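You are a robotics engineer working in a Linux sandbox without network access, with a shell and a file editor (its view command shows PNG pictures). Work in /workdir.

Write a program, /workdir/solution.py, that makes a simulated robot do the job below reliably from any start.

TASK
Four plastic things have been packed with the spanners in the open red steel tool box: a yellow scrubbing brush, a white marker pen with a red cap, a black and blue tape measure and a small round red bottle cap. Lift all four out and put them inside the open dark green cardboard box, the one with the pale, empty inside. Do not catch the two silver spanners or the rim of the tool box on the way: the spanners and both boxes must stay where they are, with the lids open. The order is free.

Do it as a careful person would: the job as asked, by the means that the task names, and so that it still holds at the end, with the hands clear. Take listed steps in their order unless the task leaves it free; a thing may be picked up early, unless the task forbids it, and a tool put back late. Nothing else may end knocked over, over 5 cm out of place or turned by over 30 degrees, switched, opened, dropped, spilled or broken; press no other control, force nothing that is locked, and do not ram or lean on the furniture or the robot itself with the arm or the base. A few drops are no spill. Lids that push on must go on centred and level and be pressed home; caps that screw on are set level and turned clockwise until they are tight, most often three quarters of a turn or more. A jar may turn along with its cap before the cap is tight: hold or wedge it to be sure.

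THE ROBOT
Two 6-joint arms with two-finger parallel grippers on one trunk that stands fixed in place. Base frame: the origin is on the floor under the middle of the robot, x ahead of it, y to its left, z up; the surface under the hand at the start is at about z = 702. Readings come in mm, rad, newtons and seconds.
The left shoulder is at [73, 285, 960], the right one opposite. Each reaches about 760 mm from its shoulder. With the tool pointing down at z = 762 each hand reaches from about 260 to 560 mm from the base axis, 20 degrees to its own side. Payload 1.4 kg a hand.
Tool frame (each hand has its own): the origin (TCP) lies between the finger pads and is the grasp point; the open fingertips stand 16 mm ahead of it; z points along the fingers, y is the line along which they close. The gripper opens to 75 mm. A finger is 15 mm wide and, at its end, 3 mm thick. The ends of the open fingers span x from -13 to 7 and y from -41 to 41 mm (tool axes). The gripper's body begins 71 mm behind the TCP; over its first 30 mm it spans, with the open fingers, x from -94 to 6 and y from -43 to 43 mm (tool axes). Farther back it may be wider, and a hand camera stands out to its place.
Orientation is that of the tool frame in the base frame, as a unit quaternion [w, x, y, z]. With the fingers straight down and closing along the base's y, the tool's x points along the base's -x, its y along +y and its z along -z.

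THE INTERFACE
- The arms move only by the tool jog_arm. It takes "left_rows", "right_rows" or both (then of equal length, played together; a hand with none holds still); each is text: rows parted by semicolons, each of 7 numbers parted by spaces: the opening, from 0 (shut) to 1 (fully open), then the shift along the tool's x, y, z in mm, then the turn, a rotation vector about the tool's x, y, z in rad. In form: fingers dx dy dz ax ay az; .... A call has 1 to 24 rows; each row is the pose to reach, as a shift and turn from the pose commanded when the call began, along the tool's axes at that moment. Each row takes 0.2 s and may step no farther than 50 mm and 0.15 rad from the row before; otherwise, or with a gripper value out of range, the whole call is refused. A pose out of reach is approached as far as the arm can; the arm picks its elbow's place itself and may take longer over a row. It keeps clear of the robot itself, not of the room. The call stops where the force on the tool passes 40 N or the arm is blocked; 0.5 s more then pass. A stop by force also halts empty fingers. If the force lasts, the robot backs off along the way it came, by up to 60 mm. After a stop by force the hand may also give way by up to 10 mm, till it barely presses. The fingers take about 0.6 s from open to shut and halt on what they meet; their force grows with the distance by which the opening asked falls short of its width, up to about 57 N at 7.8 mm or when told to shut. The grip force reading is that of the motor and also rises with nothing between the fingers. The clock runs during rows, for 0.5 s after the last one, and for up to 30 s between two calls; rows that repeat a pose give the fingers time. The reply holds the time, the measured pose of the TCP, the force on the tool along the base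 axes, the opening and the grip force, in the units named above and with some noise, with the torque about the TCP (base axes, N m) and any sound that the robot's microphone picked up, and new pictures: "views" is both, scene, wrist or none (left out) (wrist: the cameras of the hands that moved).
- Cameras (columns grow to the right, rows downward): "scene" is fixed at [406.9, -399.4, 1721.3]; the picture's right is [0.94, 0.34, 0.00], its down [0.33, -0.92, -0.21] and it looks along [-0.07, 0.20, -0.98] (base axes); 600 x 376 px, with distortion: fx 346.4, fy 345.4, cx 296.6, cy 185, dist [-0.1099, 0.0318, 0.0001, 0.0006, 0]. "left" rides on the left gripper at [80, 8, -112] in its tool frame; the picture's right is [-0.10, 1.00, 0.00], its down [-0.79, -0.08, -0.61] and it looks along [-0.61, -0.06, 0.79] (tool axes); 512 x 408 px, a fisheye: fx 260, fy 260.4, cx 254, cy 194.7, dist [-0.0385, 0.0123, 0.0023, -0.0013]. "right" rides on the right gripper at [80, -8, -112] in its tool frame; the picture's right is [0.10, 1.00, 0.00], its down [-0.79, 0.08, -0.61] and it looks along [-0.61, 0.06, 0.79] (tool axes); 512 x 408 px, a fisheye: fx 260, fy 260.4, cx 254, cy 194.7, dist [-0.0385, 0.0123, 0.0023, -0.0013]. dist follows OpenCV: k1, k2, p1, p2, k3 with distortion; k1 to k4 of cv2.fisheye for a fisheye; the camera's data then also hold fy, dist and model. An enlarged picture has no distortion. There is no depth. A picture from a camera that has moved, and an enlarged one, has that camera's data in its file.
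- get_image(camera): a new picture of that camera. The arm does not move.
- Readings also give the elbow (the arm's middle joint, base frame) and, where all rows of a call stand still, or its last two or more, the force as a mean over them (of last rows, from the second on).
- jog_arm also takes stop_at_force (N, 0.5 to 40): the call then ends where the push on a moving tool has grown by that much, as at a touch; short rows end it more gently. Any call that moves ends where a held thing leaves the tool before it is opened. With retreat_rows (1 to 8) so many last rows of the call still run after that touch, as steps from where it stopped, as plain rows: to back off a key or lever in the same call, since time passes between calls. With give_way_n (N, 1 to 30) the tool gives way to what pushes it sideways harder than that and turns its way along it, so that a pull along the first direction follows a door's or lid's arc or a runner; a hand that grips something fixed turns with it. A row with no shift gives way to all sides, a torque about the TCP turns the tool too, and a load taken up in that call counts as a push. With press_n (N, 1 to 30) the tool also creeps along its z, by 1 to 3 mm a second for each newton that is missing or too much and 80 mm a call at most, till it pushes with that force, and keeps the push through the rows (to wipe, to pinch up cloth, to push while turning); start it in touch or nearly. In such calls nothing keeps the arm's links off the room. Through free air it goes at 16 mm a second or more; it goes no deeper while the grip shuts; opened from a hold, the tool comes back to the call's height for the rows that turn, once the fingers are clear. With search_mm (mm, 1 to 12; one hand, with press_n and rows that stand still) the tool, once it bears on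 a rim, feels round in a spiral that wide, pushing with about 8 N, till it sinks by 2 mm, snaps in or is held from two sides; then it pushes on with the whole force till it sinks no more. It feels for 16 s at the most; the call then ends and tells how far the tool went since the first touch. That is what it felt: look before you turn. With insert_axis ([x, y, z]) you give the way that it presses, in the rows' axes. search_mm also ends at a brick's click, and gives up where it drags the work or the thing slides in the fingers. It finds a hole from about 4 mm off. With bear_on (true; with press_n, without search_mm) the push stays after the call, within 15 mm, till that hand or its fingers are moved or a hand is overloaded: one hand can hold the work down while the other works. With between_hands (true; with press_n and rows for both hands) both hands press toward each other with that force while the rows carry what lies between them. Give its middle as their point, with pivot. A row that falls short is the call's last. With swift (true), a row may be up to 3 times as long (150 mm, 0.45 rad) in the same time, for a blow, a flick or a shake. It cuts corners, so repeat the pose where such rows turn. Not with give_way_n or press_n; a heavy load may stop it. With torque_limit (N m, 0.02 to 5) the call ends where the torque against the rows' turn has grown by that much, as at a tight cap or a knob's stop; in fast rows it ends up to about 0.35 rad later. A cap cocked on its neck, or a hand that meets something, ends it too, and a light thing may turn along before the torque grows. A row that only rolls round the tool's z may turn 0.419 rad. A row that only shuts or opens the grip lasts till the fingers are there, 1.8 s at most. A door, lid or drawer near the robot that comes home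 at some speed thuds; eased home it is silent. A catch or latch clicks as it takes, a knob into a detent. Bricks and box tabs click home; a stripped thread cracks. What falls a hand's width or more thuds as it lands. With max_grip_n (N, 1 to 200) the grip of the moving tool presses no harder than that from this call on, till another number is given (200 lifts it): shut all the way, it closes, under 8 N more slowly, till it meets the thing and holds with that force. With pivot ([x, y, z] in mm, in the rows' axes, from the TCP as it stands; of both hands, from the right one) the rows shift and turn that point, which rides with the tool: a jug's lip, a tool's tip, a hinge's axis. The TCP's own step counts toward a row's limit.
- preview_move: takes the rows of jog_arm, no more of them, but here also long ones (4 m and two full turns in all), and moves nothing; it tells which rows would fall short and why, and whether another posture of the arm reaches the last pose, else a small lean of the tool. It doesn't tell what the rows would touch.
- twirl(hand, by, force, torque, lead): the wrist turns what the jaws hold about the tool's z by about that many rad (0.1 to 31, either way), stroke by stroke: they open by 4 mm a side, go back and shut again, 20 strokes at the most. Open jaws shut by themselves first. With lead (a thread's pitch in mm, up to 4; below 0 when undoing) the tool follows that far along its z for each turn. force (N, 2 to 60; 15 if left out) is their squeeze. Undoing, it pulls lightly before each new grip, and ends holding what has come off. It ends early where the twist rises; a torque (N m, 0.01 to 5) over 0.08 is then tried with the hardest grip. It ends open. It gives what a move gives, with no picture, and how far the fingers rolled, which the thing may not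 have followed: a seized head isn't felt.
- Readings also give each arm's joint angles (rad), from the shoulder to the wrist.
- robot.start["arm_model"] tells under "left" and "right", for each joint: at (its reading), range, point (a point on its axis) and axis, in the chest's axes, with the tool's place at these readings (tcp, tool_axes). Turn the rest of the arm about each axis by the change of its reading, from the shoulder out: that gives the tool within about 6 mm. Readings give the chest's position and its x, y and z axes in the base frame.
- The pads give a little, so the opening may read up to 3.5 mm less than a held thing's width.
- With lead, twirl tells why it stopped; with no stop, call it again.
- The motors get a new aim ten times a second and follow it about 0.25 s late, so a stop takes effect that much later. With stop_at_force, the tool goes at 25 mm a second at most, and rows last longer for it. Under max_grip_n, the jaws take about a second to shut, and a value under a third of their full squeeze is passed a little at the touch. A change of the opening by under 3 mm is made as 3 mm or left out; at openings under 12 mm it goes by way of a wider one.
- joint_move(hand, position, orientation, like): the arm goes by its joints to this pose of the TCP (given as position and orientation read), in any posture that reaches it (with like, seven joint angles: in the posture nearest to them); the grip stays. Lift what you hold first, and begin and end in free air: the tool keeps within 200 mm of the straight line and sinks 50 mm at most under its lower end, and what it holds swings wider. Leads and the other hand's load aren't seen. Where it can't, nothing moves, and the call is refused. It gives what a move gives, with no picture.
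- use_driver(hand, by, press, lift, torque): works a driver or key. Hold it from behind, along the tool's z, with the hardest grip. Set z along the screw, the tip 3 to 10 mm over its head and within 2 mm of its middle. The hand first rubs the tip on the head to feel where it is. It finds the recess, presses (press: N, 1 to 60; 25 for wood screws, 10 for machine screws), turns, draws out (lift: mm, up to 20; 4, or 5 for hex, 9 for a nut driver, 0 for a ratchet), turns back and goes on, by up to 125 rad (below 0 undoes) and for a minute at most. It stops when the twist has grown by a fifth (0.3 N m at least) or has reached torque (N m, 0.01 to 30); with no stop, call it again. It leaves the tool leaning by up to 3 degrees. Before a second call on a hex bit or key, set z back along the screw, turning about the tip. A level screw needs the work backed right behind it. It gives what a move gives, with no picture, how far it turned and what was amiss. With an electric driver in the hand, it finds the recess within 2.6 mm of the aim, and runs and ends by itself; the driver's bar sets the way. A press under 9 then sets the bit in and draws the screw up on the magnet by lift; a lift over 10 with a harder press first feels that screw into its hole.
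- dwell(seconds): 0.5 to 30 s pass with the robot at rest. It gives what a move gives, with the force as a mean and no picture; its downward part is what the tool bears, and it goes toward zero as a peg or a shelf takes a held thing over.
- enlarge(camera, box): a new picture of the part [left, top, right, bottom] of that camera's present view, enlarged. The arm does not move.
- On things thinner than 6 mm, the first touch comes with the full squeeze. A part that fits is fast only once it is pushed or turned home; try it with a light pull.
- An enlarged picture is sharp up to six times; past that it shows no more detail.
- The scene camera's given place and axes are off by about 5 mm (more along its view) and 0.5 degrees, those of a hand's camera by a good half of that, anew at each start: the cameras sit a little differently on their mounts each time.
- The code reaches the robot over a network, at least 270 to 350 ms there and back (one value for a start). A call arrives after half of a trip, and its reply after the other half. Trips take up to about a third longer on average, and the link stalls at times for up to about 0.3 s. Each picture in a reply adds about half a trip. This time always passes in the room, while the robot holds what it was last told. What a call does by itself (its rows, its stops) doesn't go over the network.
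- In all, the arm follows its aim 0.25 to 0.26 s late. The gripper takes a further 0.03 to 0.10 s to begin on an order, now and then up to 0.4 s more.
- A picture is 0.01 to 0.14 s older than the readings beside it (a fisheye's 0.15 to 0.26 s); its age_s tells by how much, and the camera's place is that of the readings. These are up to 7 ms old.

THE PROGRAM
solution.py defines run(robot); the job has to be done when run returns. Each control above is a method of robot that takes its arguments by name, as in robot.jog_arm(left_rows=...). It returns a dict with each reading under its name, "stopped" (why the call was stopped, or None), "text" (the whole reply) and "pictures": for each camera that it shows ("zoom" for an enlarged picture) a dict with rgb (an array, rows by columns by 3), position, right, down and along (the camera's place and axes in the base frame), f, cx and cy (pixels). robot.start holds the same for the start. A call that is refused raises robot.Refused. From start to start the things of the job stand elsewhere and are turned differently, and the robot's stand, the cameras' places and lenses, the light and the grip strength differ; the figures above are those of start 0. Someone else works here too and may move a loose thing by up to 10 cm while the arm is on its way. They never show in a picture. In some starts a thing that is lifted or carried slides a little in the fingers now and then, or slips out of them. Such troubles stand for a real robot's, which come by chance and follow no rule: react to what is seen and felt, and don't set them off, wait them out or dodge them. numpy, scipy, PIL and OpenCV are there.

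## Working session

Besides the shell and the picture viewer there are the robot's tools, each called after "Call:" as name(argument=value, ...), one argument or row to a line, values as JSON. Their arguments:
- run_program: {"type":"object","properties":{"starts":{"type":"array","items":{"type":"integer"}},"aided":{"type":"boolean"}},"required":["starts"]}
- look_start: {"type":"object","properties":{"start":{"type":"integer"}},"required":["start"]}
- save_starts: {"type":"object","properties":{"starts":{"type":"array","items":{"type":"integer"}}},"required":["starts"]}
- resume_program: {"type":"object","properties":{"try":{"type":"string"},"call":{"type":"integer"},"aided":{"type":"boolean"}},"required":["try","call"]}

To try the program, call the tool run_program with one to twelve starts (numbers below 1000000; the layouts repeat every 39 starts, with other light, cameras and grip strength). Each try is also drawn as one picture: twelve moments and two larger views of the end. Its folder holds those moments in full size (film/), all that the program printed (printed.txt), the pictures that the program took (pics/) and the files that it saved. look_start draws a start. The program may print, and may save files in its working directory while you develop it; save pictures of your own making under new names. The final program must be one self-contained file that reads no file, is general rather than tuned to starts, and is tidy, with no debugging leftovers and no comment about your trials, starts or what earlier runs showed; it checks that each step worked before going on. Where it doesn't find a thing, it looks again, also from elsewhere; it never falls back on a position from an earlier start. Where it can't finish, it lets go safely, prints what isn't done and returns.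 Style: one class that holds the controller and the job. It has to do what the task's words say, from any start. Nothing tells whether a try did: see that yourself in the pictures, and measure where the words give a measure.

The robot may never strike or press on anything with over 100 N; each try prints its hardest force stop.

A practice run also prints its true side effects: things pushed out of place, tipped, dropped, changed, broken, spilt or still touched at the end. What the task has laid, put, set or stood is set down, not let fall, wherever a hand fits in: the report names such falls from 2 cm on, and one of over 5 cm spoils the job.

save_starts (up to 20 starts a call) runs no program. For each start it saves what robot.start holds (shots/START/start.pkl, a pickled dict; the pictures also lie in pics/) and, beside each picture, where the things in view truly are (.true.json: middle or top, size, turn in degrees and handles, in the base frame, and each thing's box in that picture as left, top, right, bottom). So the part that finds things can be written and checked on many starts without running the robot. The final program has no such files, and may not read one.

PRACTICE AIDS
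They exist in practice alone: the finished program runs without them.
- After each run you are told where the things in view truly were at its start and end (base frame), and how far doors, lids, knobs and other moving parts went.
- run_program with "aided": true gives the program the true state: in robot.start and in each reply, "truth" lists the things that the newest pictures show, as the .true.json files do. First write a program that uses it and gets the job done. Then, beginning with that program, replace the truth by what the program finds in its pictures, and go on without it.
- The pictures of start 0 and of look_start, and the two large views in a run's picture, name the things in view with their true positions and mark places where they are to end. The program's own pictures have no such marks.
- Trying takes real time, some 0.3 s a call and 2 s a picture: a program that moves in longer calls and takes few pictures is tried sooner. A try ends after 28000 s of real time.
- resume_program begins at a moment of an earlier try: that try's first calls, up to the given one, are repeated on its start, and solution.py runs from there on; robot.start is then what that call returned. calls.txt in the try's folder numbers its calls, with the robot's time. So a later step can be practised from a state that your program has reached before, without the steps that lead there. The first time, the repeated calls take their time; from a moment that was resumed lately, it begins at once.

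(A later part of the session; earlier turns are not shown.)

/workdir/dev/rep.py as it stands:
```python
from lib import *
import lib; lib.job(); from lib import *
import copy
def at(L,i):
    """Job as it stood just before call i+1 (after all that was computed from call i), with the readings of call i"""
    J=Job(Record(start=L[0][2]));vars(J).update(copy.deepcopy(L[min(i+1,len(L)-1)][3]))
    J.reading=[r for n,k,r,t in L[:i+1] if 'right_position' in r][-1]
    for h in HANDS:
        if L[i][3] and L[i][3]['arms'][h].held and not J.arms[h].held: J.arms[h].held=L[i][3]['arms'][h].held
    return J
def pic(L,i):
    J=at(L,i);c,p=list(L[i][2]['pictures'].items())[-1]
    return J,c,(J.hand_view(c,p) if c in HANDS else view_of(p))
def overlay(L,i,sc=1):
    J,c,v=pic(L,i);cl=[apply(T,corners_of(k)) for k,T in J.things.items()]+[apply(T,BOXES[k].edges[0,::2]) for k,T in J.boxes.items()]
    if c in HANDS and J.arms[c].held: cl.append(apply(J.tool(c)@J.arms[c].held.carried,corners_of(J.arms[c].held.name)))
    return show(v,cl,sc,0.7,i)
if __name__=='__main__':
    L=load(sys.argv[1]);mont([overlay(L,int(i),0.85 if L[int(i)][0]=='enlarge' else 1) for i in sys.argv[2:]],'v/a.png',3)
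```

Call:
run_program(
  starts=[3930,3931,3935,3916,3918,3926,3928,3929,3932,3933,3936,3938],
)

```text
start 3930: the program ran to its end; ended at 271 s after 67 calls; force stops 0; side effects: none; picture: runs/022_start3930/film.png
truly, at the start (base frame, mm): scrubbing brush middle [651.0, -47.0, 747.0], turned -90.0 degrees; green brake pad box middle [439.0, -282.0, 737.0], turned 155.0 degrees; marker pen middle [531.0, -50.0, 714.0], turned -90.0 degrees; tape measure middle [420.0, -10.0, 738.0], turned -90.0 degrees; lid middle [421.0, -100.0, 716.0], turned -90.0 degrees; spanner middle [596.0, -13.0, 709.0], turned -90.0 degrees; spanner middle [481.0, -40.0, 708.0], turned -90.0 degrees; left tool box latch middle [401.0, -159.0, 764.0], turned to 0.0 degrees (shut 0.0, open 60.0); green brake pad box lid middle [370.0, -428.0, 840.0], turned to 150.0 degrees (shut 0.0, open 150.0); red tool box middle [541.0, -30.0, 740.0], turned 0.0 degrees; tool box lid middle [541.0, 136.0, 896.0], turned to 100.0 degrees (shut 0.0, open 100.0); right tool box latch middle [681.0, -159.0, 764.0], turned to 0.0 degrees (shut 0.0, open 60.0); fuel bottle cap middle [700.0, -350.0, 886.0], turned -90.0 degrees; rubber mallet middle [494.0, 603.0, 732.0], turned -126.0 degrees; crimper anvil middle [618.0, 644.0, 819.0], slid to -0.0 (shut 0.0, open 11.0); fuel bottle middle [700.0, -350.0, 797.0], turned -90.0 degrees
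truly, at the end (base frame, mm): scrubbing brush middle [421.0, -309.0, 747.0], turned 149.0 degrees; green brake pad box middle [439.0, -282.0, 737.0], turned 155.0 degrees; marker pen middle [485.0, -244.0, 713.0], turned 155.0 degrees; tape measure middle [483.0, -285.0, 738.0], turned 151.0 degrees; lid middle [385.0, -225.0, 716.0], turned 175.0 degrees; spanner middle [596.0, -13.0, 709.0], turned -90.0 degrees; spanner middle [481.0, -40.0, 708.0], turned -90.0 degrees; green brake pad box lid middle [370.0, -428.0, 840.0], turned to 150.0 degrees (shut 0.0, open 150.0)
truly, parts that move: left tool box latch turns from 0 (shut) to 60 (open) degrees: 0 at the start, 0 to 0 on the way, 0 at the end; green brake pad box lid turns from 0 (shut) to 150 (open) degrees: 150 at the start, 150 to 150 on the way, 150 at the end; tool box lid turns from 0 (shut) to 100 (open) degrees: 100 at the start, 100 to 100 on the way, 100 at the end; right tool box latch turns from 0 (shut) to 60 (open) degrees: 0 at the start, 0 to 0 on the way, 0 at the end; crimper anvil slides from 0 (shut) to 11 (open) mm: -0 at the start, -0 to -0 on the way, -0 at the end; crimper jaws turns from 0 (shut) to 6 (open) degrees: -0 at the start, -0 to -0 on the way, -0 at the end; parts scale tare button slides from 0 (shut) to 2 (open) mm: -0 at the start, -0 to -0 on the way, -0 at the end
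All four things are in the green box.

start 3931: the program ran to its end; ended at 837 s after 224 calls; force stops 0; side effects: none; picture: runs/022_start3931/film.png
truly, at the start (base frame, mm): scrubbing brush middle [610.0, -81.0, 747.0], turned -90.0 degrees; green brake pad box middle [407.0, -402.0, 737.0], turned -158.0 degrees; marker pen middle [490.0, -84.0, 714.0], turned -90.0 degrees; tape measure middle [379.0, -44.0, 738.0], turned -90.0 degrees; lid middle [380.0, -134.0, 716.0], turned -90.0 degrees; spanner middle [555.0, -47.0, 709.0], turned -90.0 degrees; spanner middle [440.0, -74.0, 708.0], turned -90.0 degrees; left tool box latch middle [360.0, -193.0, 764.0], turned to 0.0 degrees (shut 0.0, open 60.0); green brake pad box lid middle [466.0, -552.0, 840.0], turned to 150.0 degrees (shut 0.0, open 150.0); fuel bottle cap middle [700.0, -250.0, 886.0], turned -90.0 degrees; right tool box latch middle [640.0, -193.0, 764.0], turned to 0.0 degrees (shut 0.0, open 60.0); red tool box middle [500.0, -64.0, 740.0], turned 0.0 degrees; tool box lid middle [500.0, 102.0, 896.0], turned to 100.0 degrees (shut 0.0, open 100.0); fuel bottle middle [700.0, -250.0, 797.0], turned -90.0 degrees; funnel middle [720.0, -390.0, 752.0], turned -90.0 degrees; spark plugs carton middle [665.0, 325.0, 729.0], turned -99.0 degrees
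truly, at the end (base frame, mm): scrubbing brush middle [640.0, -58.0, 731.0], turned -88.0 degrees; green brake pad box middle [407.0, -402.0, 737.0], turned -158.0 degrees; marker pen middle [409.0, -341.0, 713.0], turned -150.0 degrees; tape measure middle [415.0, -389.0, 721.0], turned 118.0 degrees; lid middle [349.0, -428.0, 716.0], turned -159.0 degrees; spanner middle [555.0, -47.0, 709.0], turned -90.0 degrees; spanner middle [445.0, -75.0, 708.0], turned -93.0 degrees; green brake pad box lid middle [466.0, -552.0, 840.0], turned to 150.0 degrees (shut 0.0, open 150.0)
truly, parts that move: left tool box latch turns from 0 (shut) to 60 (open) degrees: 0 at the start, 0 to 0 on the way, 0 at the end; green brake pad box lid turns from 0 (shut) to 150 (open) degrees: 150 at the start, 150 to 150 on the way, 150 at the end; right tool box latch turns from 0 (shut) to 60 (open) degrees: 0 at the start, 0 to 0 on the way, 0 at the end; tool box lid turns from 0 (shut) to 100 (open) degrees: 100 at the start, 100 to 100 on the way, 100 at the end
Trouble: the right arm was stopped: stopped in row 6 (right hand): the held thing left the tool; the commanded pose is now the measured one
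Trouble: there is no clear path for the tape measure
Trouble: the tape measure is not where it was
Trouble: the right hand did not get hold of the tape measure
Trouble: the right hand did not get hold of the tape measure
Trouble: the right arm was stopped: stopped in row 6 (right hand): the held thing left the tool; the commanded pose is now the measured one
Not in the green box: brush

start 3935: the program ran to its end; ended at 273 s after 69 calls; force stops 0; side effects: none; picture: runs/022_start3935/film.png
truly, at the start (base frame, mm): scrubbing brush middle [560.0, -59.0, 747.0], turned -90.0 degrees; green brake pad box middle [409.0, -306.0, 737.0], turned -154.0 degrees; marker pen middle [440.0, -62.0, 714.0], turned -90.0 degrees; tape measure middle [329.0, -22.0, 738.0], turned -90.0 degrees; lid middle [330.0, -112.0, 716.0], turned -90.0 degrees; spanner middle [505.0, -25.0, 709.0], turned -90.0 degrees; spanner middle [390.0, -52.0, 708.0], turned -90.0 degrees; tool box lid middle [450.0, 124.0, 896.0], turned to 100.0 degrees (shut 0.0, open 100.0); left tool box latch middle [310.0, -171.0, 764.0], turned to 0.0 degrees (shut 0.0, open 60.0); green brake pad box lid middle [478.0, -452.0, 840.0], turned to 150.0 degrees (shut 0.0, open 150.0); red tool box middle [450.0, -42.0, 740.0], turned 0.0 degrees; fuel bottle cap middle [650.0, -250.0, 886.0], turned -90.0 degrees; right tool box latch middle [590.0, -171.0, 764.0], turned to 0.0 degrees (shut 0.0, open 60.0); fuel bottle middle [650.0, -250.0, 797.0], turned -90.0 degrees; funnel middle [670.0, -390.0, 752.0], turned -90.0 degrees
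truly, at the end (base frame, mm): scrubbing brush middle [434.0, -333.0, 747.0], turned -159.0 degrees; green brake pad box middle [409.0, -307.0, 737.0], turned -154.0 degrees; marker pen middle [402.0, -257.0, 714.0], turned 26.0 degrees; tape measure middle [444.0, -272.0, 738.0], turned -155.0 degrees; lid middle [334.0, -318.0, 716.0], turned -110.0 degrees; spanner middle [505.0, -25.0, 709.0], turned -90.0 degrees; spanner middle [390.0, -52.0, 708.0], turned -90.0 degrees; green brake pad box lid middle [477.0, -453.0, 840.0], turned to 150.0 degrees (shut 0.0, open 150.0)
truly, parts that move: tool box lid turns from 0 (shut) to 100 (open) degrees: 100 at the start, 100 to 100 on the way, 100 at the end; left tool box latch turns from 0 (shut) to 60 (open) degrees: 0 at the start, 0 to 0 on the way, 0 at the end; green brake pad box lid turns from 0 (shut) to 150 (open) degrees: 150 at the start, 150 to 150 on the way, 150 at the end; right tool box latch turns from 0 (shut) to 60 (open) degrees: 0 at the start, 0 to 0 on the way, 0 at the end; parts scale tare button slides from 0 (shut) to 2 (open) mm: -0 at the start, -0 to -0 on the way, -0 at the end
All four things are in the green box.

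start 3916: the program ran to its end; ended at 478 s after 121 calls; force stops 0; side effects: none; picture: runs/022_start3916/film.png
truly, at the start (base frame, mm): scrubbing brush middle [671.0, 3.0, 747.0], turned -90.0 degrees; green brake pad box middle [401.0, -233.0, 737.0], turned -2.0 degrees; marker pen middle [551.0, 0.0, 714.0], turned -90.0 degrees; tape measure middle [440.0, 40.0, 738.0], turned -90.0 degrees; lid middle [441.0, -50.0, 716.0], turned -90.0 degrees; spanner middle [616.0, 37.0, 709.0], turned -90.0 degrees; spanner middle [501.0, 10.0, 708.0], turned -90.0 degrees; green brake pad box lid middle [409.0, -72.0, 840.0], turned to 150.0 degrees (shut 0.0, open 150.0); tool box lid middle [561.0, 186.0, 896.0], turned to 100.0 degrees (shut 0.0, open 100.0); red tool box middle [561.0, 20.0, 740.0], turned 0.0 degrees; fuel bottle cap middle [650.0, -300.0, 886.0], turned -90.0 degrees; fuel bottle middle [650.0, -300.0, 797.0], turned -90.0 degrees
truly, at the end (base frame, mm): scrubbing brush middle [412.0, -197.0, 747.0], turned -174.0 degrees; green brake pad box middle [401.0, -233.0, 737.0], turned -2.0 degrees; marker pen middle [375.0, -249.0, 713.0], turned 178.0 degrees; tape measure middle [381.0, -282.0, 738.0], turned -2.0 degrees; lid middle [471.0, -256.0, 716.0], turned -101.0 degrees; spanner middle [616.0, 37.0, 709.0], turned -90.0 degrees; spanner middle [497.0, 9.0, 708.0], turned -86.0 degrees
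truly, parts that move: green brake pad box lid turns from 0 (shut) to 150 (open) degrees: 150 at the start, 150 to 150 on the way, 150 at the end; tool box lid turns from 0 (shut) to 100 (open) degrees: 100 at the start, 100 to 100 on the way, 100 at the end; right tool box latch turns from 0 (shut) to 60 (open) degrees: 0 at the start, 0 to 0 on the way, 0 at the end; parts scale tare button slides from 0 (shut) to 2 (open) mm: -0 at the start, -0 to -0 on the way, -0 at the end; left tool box latch turns from 0 (shut) to 60 (open) degrees: 0 at the start, 0 to 0 on the way, 0 at the end
All four things are in the green box.

start 3918: the program ran to its end; ended at 424 s after 104 calls; force stops 0; side effects: none; picture: runs/022_start3918/film.png
truly, at the start (base frame, mm): scrubbing brush middle [620.0, 3.0, 747.0], turned -90.0 degrees; green brake pad box middle [369.0, -225.0, 737.0], turned 1.0 degrees; marker pen middle [500.0, 0.0, 714.0], turned -90.0 degrees; tape measure middle [389.0, 40.0, 738.0], turned -90.0 degrees; lid middle [390.0, -50.0, 716.0], turned -90.0 degrees; spanner middle [565.0, 37.0, 709.0], turned -90.0 degrees; spanner middle [450.0, 10.0, 708.0], turned -90.0 degrees; green brake pad box lid middle [368.0, -64.0, 840.0], turned to 150.0 degrees (shut 0.0, open 150.0); tool box lid middle [510.0, 186.0, 896.0], turned to 100.0 degrees (shut 0.0, open 100.0); red tool box middle [510.0, 20.0, 740.0], turned 0.0 degrees; fuel bottle cap middle [650.0, -300.0, 886.0], turned -90.0 degrees; fuel bottle middle [650.0, -300.0, 797.0], turned -90.0 degrees; right tool box latch middle [650.0, -109.0, 764.0], turned to 0.0 degrees (shut 0.0, open 60.0); spark plugs carton middle [615.0, 275.0, 729.0], turned -99.0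 degrees
truly, at the end (base frame, mm): scrubbing brush middle [366.0, -191.0, 747.0], turned 1.0 degrees; green brake pad box middle [370.0, -222.0, 737.0], turned 1.0 degrees; marker pen middle [349.0, -236.0, 714.0], turned 177.0 degrees; tape measure middle [344.0, -271.0, 738.0], turned 1.0 degrees; lid middle [442.0, -260.0, 716.0], turned 144.0 degrees; spanner middle [565.0, 37.0, 709.0], turned -90.0 degrees; spanner middle [450.0, 10.0, 708.0], turned -90.0 degrees
truly, parts that move: green brake pad box lid turns from 0 (shut) to 150 (open) degrees: 150 at the start, 150 to 150 on the way, 150 at the end; tool box lid turns from 0 (shut) to 100 (open) degrees: 100 at the start, 100 to 100 on the way, 100 at the end; right tool box latch turns from 0 (shut) to 60 (open) degrees: 0 at the start, 0 to 0 on the way, 0 at the end; parts scale tare button slides from 0 (shut) to 2 (open) mm: -0 at the start, -0 to -0 on the way, -0 at the end; left tool box latch turns from 0 (shut) to 60 (open) degrees: 0 at the start, 0 to 0 on the way, 0 at the end; crimper anvil slides from 0 (shut) to 11 (open) mm: -0 at the start, -0 to -0 on the way, -0 at the end
Trouble: the right hand does not get to the brush
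All four things are in the green box.

start 3926: the program ran to its end; ended at 337 s after 82 calls; force stops 0; side effects: none; picture: runs/022_start3926/film.png
truly, at the start (base frame, mm): scrubbing brush middle [560.0, -94.0, 747.0], turned -90.0 degrees; green brake pad box middle [376.0, -350.0, 737.0], turned 18.0 degrees; marker pen middle [440.0, -97.0, 714.0], turned -90.0 degrees; tape measure middle [329.0, -57.0, 738.0], turned -90.0 degrees; lid middle [330.0, -147.0, 716.0], turned -90.0 degrees; spanner middle [505.0, -60.0, 709.0], turned -90.0 degrees; spanner middle [390.0, -87.0, 708.0], turned -90.0 degrees; green brake pad box lid middle [328.0, -196.0, 840.0], turned to 150.0 degrees (shut 0.0, open 150.0); fuel bottle cap middle [650.0, -300.0, 886.0], turned -90.0 degrees; right tool box latch middle [590.0, -206.0, 764.0], turned to 0.0 degrees (shut 0.0, open 60.0); tool box lid middle [450.0, 89.0, 896.0], turned to 100.0 degrees (shut 0.0, open 100.0); red tool box middle [450.0, -77.0, 740.0], turned 0.0 degrees; fuel bottle middle [650.0, -300.0, 797.0], turned -90.0 degrees; spark plugs carton middle [615.0, 275.0, 729.0], turned -99.0 degrees; funnel middle [670.0, -440.0, 752.0], turned -90.0 degrees; crimper anvil middle [569.0, 694.0, 819.0], slid to -0.0 (shut 0.0, open 11.0)
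truly, at the end (base frame, mm): scrubbing brush middle [393.0, -378.0, 747.0], turned 18.0 degrees; green brake pad box middle [376.0, -350.0, 737.0], turned 18.0 degrees; marker pen middle [347.0, -345.0, 714.0], turned -159.0 degrees; tape measure middle [344.0, -314.0, 738.0], turned -160.0 degrees; lid middle [425.0, -302.0, 716.0], turned -119.0 degrees; spanner middle [505.0, -60.0, 709.0], turned -90.0 degrees; spanner middle [390.0, -87.0, 708.0], turned -90.0 degrees; green brake pad box lid middle [328.0, -196.0, 840.0], turned to 150.0 degrees (shut 0.0, open 150.0)
truly, parts that move: green brake pad box lid turns from 0 (shut) to 150 (open) degrees: 150 at the start, 150 to 150 on the way, 150 at the end; right tool box latch turns from 0 (shut) to 60 (open) degrees: 0 at the start, 0 to 0 on the way, 0 at the end; tool box lid turns from 0 (shut) to 100 (open) degrees: 100 at the start, 100 to 100 on the way, 100 at the end; crimper anvil slides from 0 (shut) to 11 (open) mm: -0 at the start, -0 to -0 on the way, -0 at the end; crimper jaws turns from 0 (shut) to 6 (open) degrees: -0 at the start, -0 to -0 on the way, -0 at the end; parts scale tare button slides from 0 (shut) to 2 (open) mm: -0 at the start, -0 to -0 on the way, -0 at the end; left tool box latch turns from 0 (shut) to 60 (open) degrees: 0 at the start, 0 to 0 on the way, 0 at the end
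All four things are in the green box.

start 3928: the program ran to its end; ended at 585 s after 134 calls; force stops 0; side effects: none; picture: runs/022_start3928/film.png
truly, at the start (base frame, mm): scrubbing brush middle [592.0, 3.0, 747.0], turned -90.0 degrees; green brake pad box middle [294.0, -215.0, 737.0], turned -12.0 degrees; marker pen middle [472.0, 0.0, 714.0], turned -90.0 degrees; tape measure middle [361.0, 40.0, 738.0], turned -90.0 degrees; lid middle [362.0, -50.0, 716.0], turned -90.0 degrees; spanner middle [537.0, 37.0, 709.0], turned -90.0 degrees; spanner middle [422.0, 10.0, 708.0], turned -90.0 degrees; tool box lid middle [482.0, 186.0, 896.0], turned to 100.0 degrees (shut 0.0, open 100.0); green brake pad box lid middle [330.0, -58.0, 840.0], turned to 150.0 degrees (shut 0.0, open 150.0); red tool box middle [482.0, 20.0, 740.0], turned 0.0 degrees; fuel bottle cap middle [600.0, -300.0, 886.0], turned -90.0 degrees; fuel bottle middle [600.0, -300.0, 797.0], turned -90.0 degrees; right tool box latch middle [622.0, -109.0, 764.0], turned to 0.0 degrees (shut 0.0, open 60.0)
truly, at the end (base frame, mm): scrubbing brush middle [310.0, -187.0, 747.0], turned -15.0 degrees; green brake pad box middle [294.0, -215.0, 737.0], turned -12.0 degrees; marker pen middle [323.0, -239.0, 714.0], turned 167.0 degrees; tape measure middle [290.0, -263.0, 738.0], turned -6.0 degrees; lid middle [228.0, -216.0, 716.0], turned -139.0 degrees; spanner middle [537.0, 37.0, 709.0], turned -90.0 degrees; spanner middle [422.0, 10.0, 708.0], turned -90.0 degrees
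truly, parts that move: tool box lid turns from 0 (shut) to 100 (open) degrees: 100 at the start, 100 to 100 on the way, 100 at the end; green brake pad box lid turns from 0 (shut) to 150 (open) degrees: 150 at the start, 150 to 150 on the way, 150 at the end; right tool box latch turns from 0 (shut) to 60 (open) degrees: 0 at the start, 0 to 0 on the way, 0 at the end; crimper anvil slides from 0 (shut) to 11 (open) mm: -0 at the start, -0 to -0 on the way, -0 at the end; crimper jaws turns from 0 (shut) to 6 (open) degrees: -0 at the start, -0 to -0 on the way, -0 at the end; parts scale tare button slides from 0 (shut) to 2 (open) mm: -0 at the start, -0 to -0 on the way, -0 at the end; left tool box latch turns from 0 (shut) to 60 (open) degrees: 0 at the start, 0 to 0 on the way, 0 at the end
Trouble: the right hand did not get hold of the tape measure
All four things are in the green box.

start 3929: the program ran to its end; ended at 280 s after 75 calls; force stops 0; side effects: none; picture: runs/022_start3929/film.png
truly, at the start (base frame, mm): scrubbing brush middle [535.0, 186.0, 747.0], turned -45.0 degrees; green brake pad box middle [585.0, -128.0, 737.0], turned 173.0 degrees; marker pen middle [453.0, 99.0, 714.0], turned -45.0 degrees; tape measure middle [346.0, 49.0, 738.0], turned -45.0 degrees; lid middle [410.0, -14.0, 716.0], turned -45.0 degrees; spanner middle [472.0, 172.0, 709.0], turned -45.0 degrees; spanner middle [410.0, 71.0, 708.0], turned -45.0 degrees; tool box lid middle [328.0, 238.0, 896.0], turned to 100.0 degrees (shut 0.0, open 100.0); left tool box latch middle [438.0, -70.0, 764.0], turned to 0.0 degrees (shut 0.0, open 60.0); red tool box middle [445.0, 120.0, 740.0], turned 45.0 degrees; green brake pad box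 lid middle [565.0, -288.0, 840.0], turned to 150.0 degrees (shut 0.0, open 150.0); right tool box latch middle [636.0, 128.0, 764.0], turned to 0.0 degrees (shut 0.0, open 60.0); spark plugs carton middle [311.0, 488.0, 729.0], turned -54.0 degrees; fuel bottle cap middle [742.0, 106.0, 886.0], turned -45.0 degrees; fuel bottle middle [742.0, 106.0, 797.0], turned -45.0 degrees
truly, at the end (base frame, mm): scrubbing brush middle [601.0, -100.0, 747.0], turned -10.0 degrees; green brake pad box middle [585.0, -128.0, 737.0], turned 173.0 degrees; marker pen middle [564.0, -171.0, 714.0], turned -177.0 degrees; tape measure middle [524.0, -135.0, 738.0], turned -7.0 degrees; lid middle [665.0, -162.0, 716.0], turned -32.0 degrees; spanner middle [472.0, 172.0, 709.0], turned -45.0 degrees; spanner middle [410.0, 71.0, 708.0], turned -45.0 degrees; tool box lid middle [328.0, 238.0, 896.0], turned to 100.0 degrees (shut 0.0, open 100.0); spark plugs carton middle [311.0, 488.0, 729.0], turned -54.0 degrees; crimper anvil middle [-18.0, 751.0, 819.0], slid to -0.0 (shut 0.0, open 11.0); crimper jaws middle [-40.0, 723.0, 728.0], turned to -0.0 degrees (shut 0.0, open 6.0)
truly, parts that move: tool box lid turns from 0 (shut) to 100 (open) degrees: 100 at the start, 100 to 100 on the way, 100 at the end; left tool box latch turns from 0 (shut) to 60 (open) degrees: 0 at the start, 0 to 0 on the way, 0 at the end; green brake pad box lid turns from 0 (shut) to 150 (open) degrees: 150 at the start, 150 to 150 on the way, 150 at the end; right tool box latch turns from 0 (shut) to 60 (open) degrees: 0 at the start, 0 to 0 on the way, 0 at the end; crimper anvil slides from 0 (shut) to 11 (open) mm: -0 at the start, -0 to -0 on the way, -0 at the end; crimper jaws turns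 from 0 (shut) to 6 (open) degrees: -0 at the start, -0 to -0 on the way, -0 at the end
All four things are in the green box.

start 3932: the program ran to its end; ended at 344 s after 91 calls; force stops 0; side effects: none; picture: runs/022_start3932/film.png
truly, at the start (base frame, mm): scrubbing brush middle [620.0, 103.0, 747.0], turned -90.0 degrees; green brake pad box middle [475.0, -165.0, 737.0], turned 55.0 degrees; marker pen middle [500.0, 100.0, 714.0], turned -90.0 degrees; tape measure middle [390.0, 140.0, 738.0], turned -90.0 degrees; lid middle [390.0, 50.0, 716.0], turned -90.0 degrees; spanner middle [565.0, 137.0, 709.0], turned -90.0 degrees; spanner middle [450.0, 110.0, 708.0], turned -90.0 degrees; green brake pad box lid middle [344.0, -71.0, 840.0], turned to 150.0 degrees (shut 0.0, open 150.0); tool box lid middle [510.0, 286.0, 896.0], turned to 100.0 degrees (shut 0.0, open 100.0); left tool box latch middle [370.0, -9.0, 764.0], turned to 0.0 degrees (shut 0.0, open 60.0); red tool box middle [510.0, 120.0, 740.0], turned 0.0 degrees; right tool box latch middle [650.0, -9.0, 764.0], turned to 0.0 degrees (shut 0.0, open 60.0)
truly, at the end (base frame, mm): scrubbing brush middle [512.0, -174.0, 747.0], turned -128.0 degrees; green brake pad box middle [477.0, -167.0, 737.0], turned 55.0 degrees; marker pen middle [477.0, -142.0, 714.0], turned -129.0 degrees; tape measure middle [431.0, -237.0, 738.0], turned -36.0 degrees; lid middle [455.0, -114.0, 716.0], turned -139.0 degrees; spanner middle [565.0, 137.0, 709.0], turned -90.0 degrees; spanner middle [450.0, 110.0, 708.0], turned -90.0 degrees
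truly, parts that move: green brake pad box lid turns from 0 (shut) to 150 (open) degrees: 150 at the start, 150 to 150 on the way, 150 at the end; tool box lid turns from 0 (shut) to 100 (open) degrees: 100 at the start, 100 to 100 on the way, 100 at the end; left tool box latch turns from 0 (shut) to 60 (open) degrees: 0 at the start, 0 to 0 on the way, 0 at the end; right tool box latch turns from 0 (shut) to 60 (open) degrees: 0 at the start, 0 to 0 on the way, 0 at the end; parts scale tare button slides from 0 (shut) to 2 (open) mm: -0 at the start, -0 to -0 on the way, -0 at the end
All four things are in the green box.

start 3933: the program ran to its end; ended at 462 s after 113 calls; force stops 0; side effects: none; picture: runs/022_start3933/film.png
truly, at the start (base frame, mm): scrubbing brush middle [660.0, 137.0, 747.0], turned -90.0 degrees; green brake pad box middle [464.0, -118.0, 737.0], turned -10.0 degrees; marker pen middle [540.0, 134.0, 714.0], turned -90.0 degrees; tape measure middle [429.0, 174.0, 738.0], turned -90.0 degrees; lid middle [430.0, 84.0, 716.0], turned -90.0 degrees; spanner middle [605.0, 171.0, 709.0], turned -90.0 degrees; spanner middle [490.0, 144.0, 708.0], turned -90.0 degrees; left tool box latch middle [410.0, 25.0, 764.0], turned to 0.0 degrees (shut 0.0, open 60.0); green brake pad box lid middle [495.0, 40.0, 840.0], turned to 150.0 degrees (shut 0.0, open 150.0); tool box lid middle [550.0, 320.0, 896.0], turned to 100.0 degrees (shut 0.0, open 100.0); red tool box middle [550.0, 154.0, 740.0], turned 0.0 degrees; right tool box latch middle [690.0, 25.0, 764.0], turned to 0.0 degrees (shut 0.0, open 60.0); fuel bottle cap middle [750.0, -200.0, 886.0], turned -90.0 degrees
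truly, at the end (base frame, mm): scrubbing brush middle [477.0, -82.0, 747.0], turned -15.0 degrees; green brake pad box middle [462.0, -117.0, 737.0], turned -11.0 degrees; marker pen middle [416.0, -161.0, 714.0], turned -7.0 degrees; tape measure middle [426.0, -128.0, 738.0], turned -12.0 degrees; lid middle [496.0, -145.0, 716.0], turned -32.0 degrees; spanner middle [605.0, 171.0, 709.0], turned -90.0 degrees; spanner middle [490.0, 144.0, 708.0], turned -90.0 degrees
truly, parts that move: left tool box latch turns from 0 (shut) to 60 (open) degrees: 0 at the start, 0 to 0 on the way, 0 at the end; green brake pad box lid turns from 0 (shut) to 150 (open) degrees: 150 at the start, 149.7 to 150 on the way, 150 at the end; tool box lid turns from 0 (shut) to 100 (open) degrees: 100 at the start, 100 to 100 on the way, 100 at the end; right tool box latch turns from 0 (shut) to 60 (open) degrees: 0 at the start, 0 to 0 on the way, 0 at the end
Trouble: there is no clear path for the left arm
All four things are in the green box.

start 3936: the program ran to its end; ended at 321 s after 83 calls; force stops 0; side effects: none; picture: runs/022_start3936/film.png
truly, at the start (base frame, mm): scrubbing brush middle [610.0, 101.0, 748.0], turned -90.0 degrees; green brake pad box middle [446.0, -177.0, 737.0], turned 5.0 degrees; marker pen middle [490.0, 97.0, 715.0], turned -90.0 degrees; tape measure middle [380.0, 138.0, 739.0], turned -90.0 degrees; lid middle [380.0, 48.0, 717.0], turned -90.0 degrees; spanner middle [555.0, 134.0, 709.0], turned -90.0 degrees; spanner middle [440.0, 107.0, 709.0], turned -90.0 degrees; green brake pad box lid middle [434.0, -16.0, 840.0], turned to 150.0 degrees (shut 0.0, open 150.0); tool box lid middle [501.0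, 284.0, 896.0], turned to 100.0 degrees (shut 0.0, open 100.0); left tool box latch middle [360.0, -11.0, 766.0], turned to 0.0 degrees (shut 0.0, open 60.0); red tool box middle [500.0, 117.0, 741.0], turned 0.0 degrees; right tool box latch middle [640.0, -12.0, 766.0], turned to 0.0 degrees (shut 0.0, open 60.0); fuel bottle cap middle [700.0, -250.0, 886.0], turned -90.0 degrees
truly, at the end (base frame, mm): scrubbing brush middle [429.0, -151.0, 747.0], turned -168.0 degrees; green brake pad box middle [446.0, -176.0, 737.0], turned 5.0 degrees; marker pen middle [425.0, -198.0, 714.0], turned 6.0 degrees; tape measure middle [423.0, -227.0, 738.0], turned 2.0 degrees; lid middle [513.0, -202.0, 716.0], turned -18.0 degrees; spanner middle [555.0, 134.0, 709.0], turned -90.0 degrees; spanner middle [440.0, 107.0, 708.0], turned -90.0 degrees; tool box lid middle [501.0, 283.0, 896.0], turned to 100.0 degrees (shut 0.0, open 100.0)
truly, parts that move: green brake pad box lid turns from 0 (shut) to 150 (open) degrees: 150 at the start, 150 to 150 on the way, 150 at the end; tool box lid turns from 0 (shut) to 100 (open) degrees: 100 at the start, 100 to 100 on the way, 100 at the end; left tool box latch turns from 0 (shut) to 60 (open) degrees: 0 at the start, 0 to 0 on the way, 0 at the end; right tool box latch turns from 0 (shut) to 60 (open) degrees: 0 at the start, 0 to 0 on the way, 0 at the end; parts scale tare button slides from 0 (shut) to 2 (open) mm: -0 at the start, -0 to -0 on the way, -0 at the end
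All four things are in the green box.

start 3938: the program ran to its end; ended at 371 s after 93 calls; force stops 0; side effects: none; picture: runs/022_start3938/film.png
truly, at the start (base frame, mm): scrubbing brush middle [610.0, 86.0, 747.0], turned -90.0 degrees; green brake pad box middle [465.0, -188.0, 737.0], turned 49.0 degrees; marker pen middle [490.0, 83.0, 714.0], turned -90.0 degrees; tape measure middle [380.0, 123.0, 738.0], turned -90.0 degrees; lid middle [380.0, 33.0, 716.0], turned -90.0 degrees; spanner middle [555.0, 120.0, 709.0], turned -90.0 degrees; spanner middle [440.0, 93.0, 708.0], turned -90.0 degrees; green brake pad box lid middle [343.0, -82.0, 840.0], turned to 150.0 degrees (shut 0.0, open 150.0); left tool box latch middle [360.0, -26.0, 764.0], turned to 0.0 degrees (shut 0.0, open 60.0); tool box lid middle [500.0, 269.0, 896.0], turned to 100.0 degrees (shut 0.0, open 100.0); red tool box middle [500.0, 103.0, 740.0], turned 0.0 degrees; right tool box latch middle [640.0, -26.0, 764.0], turned to 0.0 degrees (shut 0.0, open 60.0); fuel bottle cap middle [700.0, -250.0, 886.0], turned -90.0 degrees
truly, at the end (base frame, mm): scrubbing brush middle [446.0, -165.0, 747.0], turned -133.0 degrees; green brake pad box middle [463.0, -187.0, 737.0], turned 49.0 degrees; marker pen middle [511.0, -207.0, 714.0], turned -123.0 degrees; tape measure middle [484.0, -197.0, 738.0], turned -126.0 degrees; lid middle [451.0, -247.0, 722.0], turned -60.0 degrees; spanner middle [555.0, 120.0, 709.0], turned -90.0 degrees; spanner middle [440.0, 93.0, 708.0], turned -90.0 degrees
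truly, parts that move: green brake pad box lid turns from 0 (shut) to 150 (open) degrees: 150 at the start, 150 to 150 on the way, 150 at the end; left tool box latch turns from 0 (shut) to 60 (open) degrees: 0 at the start, 0 to 0 on the way, 0 at the end; tool box lid turns from 0 (shut) to 100 (open) degrees: 100 at the start, 100 to 100 on the way, 100 at the end; right tool box latch turns from 0 (shut) to 60 (open) degrees: 0 at the start, 0 to 0 on the way, 0 at the end; parts scale tare button slides from 0 (shut) to 2 (open) mm: -0 at the start, -0 to -0 on the way, -0 at the end
All four things are in the green box.
```

```bash
cd /workdir; ./py dev/odd.py 022 | cut -c1-700; grep -v -e ' map ' -e 'recheck' -e register -e '\] box' -e '\] $' runs/022_start3931/debug.txt | cut -c1-150 | sed -n 8,90p
```

```text
3916 clash 9:DmarkL3/17 26:DmarkL3/15 40:MmarkR26/27 58:MtapeR14/19 75:DbottL5/6 89:MbottR5/13 105:MbrusR9/21 real 1126 cpu 200
3918 9:MmarkR9/11 26:MtapeR14/18 43:DbottL5/7 49:regfail 60:MbottR7/20 77:MbrusR6/12 83:!right hand does not get to the brush 88:MbrusR6/12 real 1079 cpu 177
3926 5:MmarkR9/11 22:MtapeR13/18 37:DbottR3/8 49:MbottR4/17 65:MbrusR2/8 real 960 cpu 155
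3928 9:MmarkR11/24 15:MmarkR6/17 31:MtapeR14/19 41:!right hand did not get hold of the tape measure 44:DtapeL19/12 57:DtapeL12/13 69:MtapeR16/21 87:DbottL4/7 101:MbottL4/14 118:MbrusR4/14 real 1302 cpu 264
3929 5:MmarkR8/16 23:MtapeR2/7 39:MbottR7/22 57:MbrusR4/11 real 803 cpu 115
3930 5:MmarkR4/12 22:MtapeR1/4 31:put tape [-1 -1  8] 37:MbottR4/10 52:MbrusR3/11 real 857 cpu 127
3931 5:MmarkR5/10 23:MtapeR1/4 29:!right  row 6 (right hand): the held thing left the tool; the clash clash 33:MtapeR15/17 clash 34:MtapeR14/19 clash 35:MtapeR14/19 clash 36:MtapeR14/19 37:!Trouble: there is no clear path for the tape measure clash clash 40:MtapeR15/17 clash 41:MtapeR14/20 clash 42:MtapeR14/20 clash 43:MtapeR14/20 60:MbottR5/7 75:MtapeR1/4 77:!tape measure is not where it was 81:MtapeR1/4 88:!right hand did not get hold of the tape measure 91:MtapeR1/3 98:!right hand did not get hold of the tape measure 101:MbrusR2/4 120:MbrusR2/5 136:MbrusR2/4 154:MbrusR2/5 170:MbrusR2/4 188:MbrusR2/5 205:MbrusR2/4 213:!right  row 6 (right hand): the held thing left the tool; the 224:!Not i
3932 5:MmarkR9/12 25:MtapeR14/28 42:DbottL3/10 56:MbottR6/16 74:MbrusL3/18 real 939 cpu 144
3933 5:MmarkL6/15 16:!Trouble: there is no clear path for the left arm 28:MmarkL5/15 46:MtapeR23/27 67:DbottL3/15 79:MbottL10/28 95:MbrusL12/27 real 1131 cpu 193
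3935 6:MmarkR6/14 23:MtapeR1/5 38:MbottR5/11 53:MbrusR1/10 real 850 cpu 129
3936 5:MmarkL10/14 26:MtapeR14/24 46:MbottL10/23 65:MbrusL5/16 real 890 cpu 126
3938 clash 8:MmarkL7/17 29:MtapeR14/18 46:DbottL3/8 58:MbottR3/12 76:MbrusL2/12 real 974 cpu 149
[5 18s] found short spanner steel [445.2 -66.  705. ] -90.18 1.0
[5 18s] pack [('brus', 6.9), ('tape', 7.3), ('mark', 9.5), ('bott', 13.6)] 53.55
[5 18s] pack [('brus', 8.4), ('tape', 4.2), ('mark', 10.1), ('bott', 11.1)] 40.5
[5 18s] move marker pen right 4.54 10.09 width 16.5 to [ 415.3 -344.7  714.2]
[6 18s] fingers [ 3.1 -2.1 -6.1] 0.93
[13 82s] grip marker pen 19.4 [0.3 0.1 0. ]
[15 89s] straight down True
[17 94s] put marker pen [0.2 0.6 1.2] [-3.4, 0.2, 5.8] 19.4
[23 103s] found marker pen card [ 413.4 -335.4  714.2] -149.5 1.0
[23 103s] pack [('brus', 5.9), ('tape', 4.4), ('bott', 10.0)] 23.6
[23 103s] pack [('brus', 5.9), ('tape', 4.3), ('bott', 10.1)] 23.57
[23 103s] move tape measure right 1.24 4.29 width 32 to [ 453.7 -358.5  705. ]
[28 145s] grip tape measure 31.9 [ 0.2 -0.4 -1. ]
[29 147s] PRINT Trouble: the right arm was stopped: stopped in row 6 (right hand): the held thing left the tool; the commanded pose is now the measure
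[33 153s] found tape measure steel [436.1 -79.  720. ] 161.61 0.0
[33 153s] pack [('brus', 5.0), ('tape', 16.8), ('bott', 9.0)] 204.05
[33 153s] pack [('brus', 4.3), ('tape', 16.8), ('bott', 9.0)] 203.88
[33 153s] move tape measure right 14.54 16.85 width 66 to [ 402.4 -406.7  720. ]
[34 179s] pack [('brus', 5.8), ('tape', 18.9), ('bott', 8.2)] 206.16
[34 179s] move tape measure right 13.83 18.92 width 68 to [ 418.4 -367.3  720. ]
[35 195s] pack [('brus', 5.4), ('tape', 19.3), ('bott', 7.6)] 206.68
[35 195s] move tape measure right 13.83 19.31 width 68 to [ 416.  -361.2  720. ]
[36 209s] pack [('brus', 5.8), ('tape', 19.3), ('bott', 7.8)] 206.46
[36 209s] move tape measure right 13.83 19.31 width 68 to [ 416.  -361.2  720. ]
[37 219s] PRINT Trouble: there is no clear path for the tape measure
[40 219s] pack [('brus', 5.7), ('tape', 16.8), ('bott', 7.8)] 203.87
[40 219s] pack [('brus', 4.5), ('tape', 16.8), ('bott', 8.5)] 203.98
[40 219s] move tape measure right 14.54 16.78 width 66 to [ 401.3 -408.9  720. ]
[41 240s] pack [('brus', 4.9), ('tape', 19.8), ('bott', 8.6)] 206.04
[41 240s] move tape measure right 13.83 19.77 width 68 to [ 422.4 -360.4  720. ]
[42 254s] pack [('brus', 4.8), ('tape', 19.8), ('bott', 8.3)] 206.07
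[42 254s] move tape measure right 13.83 19.77 width 68 to [ 422.4 -360.4  720. ]
[43 267s] pack [('brus', 4.9), ('tape', 19.8), ('bott', 8.5)] 206.02
[43 267s] move tape measure right 13.83 19.77 width 68 to [ 422.4 -360.4  720. ]
[49 302s] grip tape measure 66.4 [-1.6  0.4 -0.4]
[52 313s] straight down True
[54 317s] put tape measure [-2.   1.3 -1. ] [-1.5, 0.9, 1.9] 64.5
[60 328s] found tape measure card [ 444.6 -367.9  705. ] 115.76 1.0
[60 328s] pack [('bott', 8.3)] 8.27
[60 328s] pack [('bott', 7.4)] 7.43
[60 328s] move bottle cap right 4.57 7.43 width 40 to [ 352.4 -420.7  716. ]
[65 359s] grip bottle cap 40.5 [-0.8 -0.5 -1.8]
[67 366s] straight down True
[69 370s] put bottle cap [-0.4  0.3  0.4] [-0.7, 0.9, 6.8] 40.3
[75 379s] pack [('brus', 26.5), ('tape', 4.3)] 34.23
[75 379s] move tape measure right 1.11 4.27 width 32 to [ 434.6 -364.   705. ]
[77 397s] PRINT Trouble: the tape measure is not where it was
[81 402s] pack [('brus', 25.3), ('tape', 4.3)] 31.05
[81 402s] move tape measure right 1.11 4.26 width 32 to [ 449.1 -358.3  705. ]
[86 428s] grip tape measure 0.0 [ 0.4  1.1 -1.5]
[88 435s] PRINT Trouble: the right hand did not get hold of the tape measure
[91 435s] found tape measure card [ 434.6 -372.5  705. ] -63.05 1.0
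[91 435s] pack [('brus', 28.1), ('tape', 2.8)] 33.92
[91 435s] move tape measure right 0.97 2.81 width 32 to [ 452.1 -364.3  705. ]
[96 463s] grip tape measure 0.0 [ 1.4 -0.6  0.4]
[98 470s] PRINT Trouble: the right hand did not get hold of the tape measure
[101 470s] found tape measure card [ 434.9 -372.9  705. ] 116.42 1.0
[101 470s] move brush right 1.96 3.59 width 26 to [373.8 -45.5 705. ]
[109 505s] grip brush 25.7 [-0.2 -0.2  1.1]
[110 508s] load [ 2.4  1.  -4.8 -0.4 -4.1] 0.91
[110 508s] landing [-4.   4.3  2.3] [4.6 4.5 4.5 4.4 4.4]
[111 511s] load [ 0.5  0.  -0.6  0.2 -0.1] 0.94
[111 511s] landing [-0.1  0.6  0.1] [4.6 4.6 4.6 4.6 4.6]
[111 511s] straight down True
[113 516s] put brush [4.  4.1 3.1] [-3.1, -4.1, 5.0] 25.7
[120 528s] move brush right 2.28 4.67 width 26 to [622.7 -67.5 705. ]
[125 558s] grip brush 26.0 [-1.1 -0.2 -0.6]
[126 562s] load [ 2.2 -0.8 -2.1 -0.1 -2.2] 0.9
[126 562s] landing [-2.2  1.9  0.9] [5.2 5.3 5.5 5.8 6.3]
[127 564s] load [0. 0. 0. 0. 0.] 0.93
[127 564s] landing [0. 0. 0.] [5.2 5.2 5.2 5.2 5.2]
[127 564s] straight down True
[129 569s] put brush [2.4 0.6 3. ] [-0.2, 1.0, 0.9] 26.0
[136 582s] move brush right 2.09 3.76 width 26 to [373.8 -45.5 705. ]
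[143 612s] grip brush 26.0 [ 0.4 -0.5 -0.8]
[144 616s] load [ 4.   1.8 -3.7  0.5 -5.7] 0.91
[144 616s] landing [-5.9  3.5  1.1] [4.5 4.4 4.4 4.4 4.3]
[145 619s] load [-0.2 -1.2  0.5  0.3  0.6] 0.92
[145 619s] landing [ 0.5 -0.3 -0.5] [4.5 4.5 4.5 4.5 4.5]
[145 619s] straight down True
[147 624s] put brush [4.1 4.4 2.6] [0.5, -0.4, 2.4] 25.7
[154 635s] move brush right 2.38 4.78 width 26 to [622.6 -67.4 705. ]
[159 659s] grip brush 26.0 [ 0.9  1.  -0.3]
```

```bash
cd /workdir; grep -e '^\[60 ' -e '^\[33 ' -e '^\[22[0-9] ' -e '^\[21[0-9] ' runs/022_start3931/debug.txt | cut -c1-140; ./py dev/rep.py 022_start3931 32 59 77 84 222 223
```

```text
[33 153s] map steel False [507.  -56.8] 0.03 1.0
[33 153s] recheck brush 1.0 0.87 0.87 [-0.3 -0.2]
[33 153s] recheck bottle cap 1.01 0.83 0.86 [-0.7  0. ]
[33 153s] recheck long spanner 1.0 0.83 0.83 [-0.5  0.3]
[33 153s] recheck short spanner 1.01 0.52 0.6 [ 3.5 -2.4]
[33 153s] recheck marker pen 0.91 0.74 0.74 [0.1 0. ]
[33 153s] found tape measure steel [436.1 -79.  720. ] 161.61 0.0
[33 153s] pack [('brus', 5.0), ('tape', 16.8), ('bott', 9.0)] 204.05
[33 153s] pack [('brus', 4.3), ('tape', 16.8), ('bott', 9.0)] 203.88
[33 153s] move tape measure right 14.54 16.85 width 66 to [ 402.4 -406.7  720. ]
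[60 328s] map steel False [507.1 -56.7] 0.01 1.0
[60 328s] recheck brush 1.0 0.87 0.87 [ 0.1 -0.4]
[60 328s] recheck bottle cap 1.01 0.82 0.85 [-0.6 -0.1]
[60 328s] recheck long spanner 1.0 0.83 0.82 [-0.5 -0.6]
[60 328s] recheck short spanner 1.01 0.19 0.79 [ 4.9 -0.6]
[60 328s] recheck marker pen 0.91 0.74 0.8 [-0.2  1. ]
[60 328s] recheck tape measure 1.01 0.57 0.8 [-2.7 10.1]
[60 328s] found tape measure card [ 444.6 -367.9  705. ] 115.76 1.0
[60 328s] pack [('bott', 8.3)] 8.27
[60 328s] pack [('bott', 7.4)] 7.43
[60 328s] move bottle cap right 4.57 7.43 width 40 to [ 352.4 -420.7  716. ]
[212 812s] grip brush 25.7 [1.4 0.6 0.5]
[213 814s] PRINT Trouble: the right arm was stopped: stopped in row 6 (right hand): the held thing left the tool; the commanded pose is now 
[213 814s] 
[217 822s] map card False [ 411.9 -394.9] -158.24 0.99
[218 822s] map steel False [506.7 -56.7] 0.03 1.0
[218 822s] recheck long spanner 1.0 0.82 0.82 [0.5 1.3]
[218 822s] recheck short spanner 1.0 0.79 0.79 [ 0.  -0.5]
[218 822s] recheck marker pen 0.85 0.77 0.8 [-0.1  0.9]
[218 822s] recheck bottle cap 1.0 0.78 0.87 [ 2.5 -0.2]
[218 822s] recheck tape measure 1.0 0.81 0.82 [ 0. -0.]
[218 822s] found brush steel [603.6 -52.3 748.1] -88.38 -0.37
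[220 822s] map card False [ 411.9 -394.9] -158.27 0.99
[221 822s] map steel False [506.7 -56.8] -0.06 1.0
[221 822s] recheck long spanner 1.0 0.82 0.83 [0.6 0.8]
[221 822s] recheck short spanner 1.0 0.79 0.79 [0.  0.2]
[221 822s] recheck marker pen 0.85 0.77 0.79 [-0.5  0.4]
[221 822s] recheck bottle cap 1.0 0.78 0.87 [ 2.6 -0.2]
[221 822s] recheck tape measure 1.0 0.81 0.82 [ 0. -0.]
[221 822s] found brush steel [604.5 -51.8 748.1] -88.13 -0.37
[223 822s] map card False [ 411.8 -394.8] -158.26 0.99
[224 822s] map steel False [506.8 -56.8] -0.1 1.0
[224 822s] recheck long spanner 1.0 0.82 0.82 [ 0.5 -0.9]
[224 822s] recheck short spanner 1.0 0.79 0.79 [ 0.1 -0. ]
[224 822s] recheck marker pen 0.85 0.77 0.79 [-0.5  0.7]
[224 822s] recheck bottle cap 1.0 0.77 0.87 [ 2.6 -0. ]
[224 822s] recheck tape measure 1.0 0.81 0.82 [-0.3  0.3]
[224 822s] found brush steel [603.5 -52.2 748.1] -88.14 -0.37
[224 822s] PRINT Not in the green box: brush
[224 822s] end real 1678 cpu 392
```

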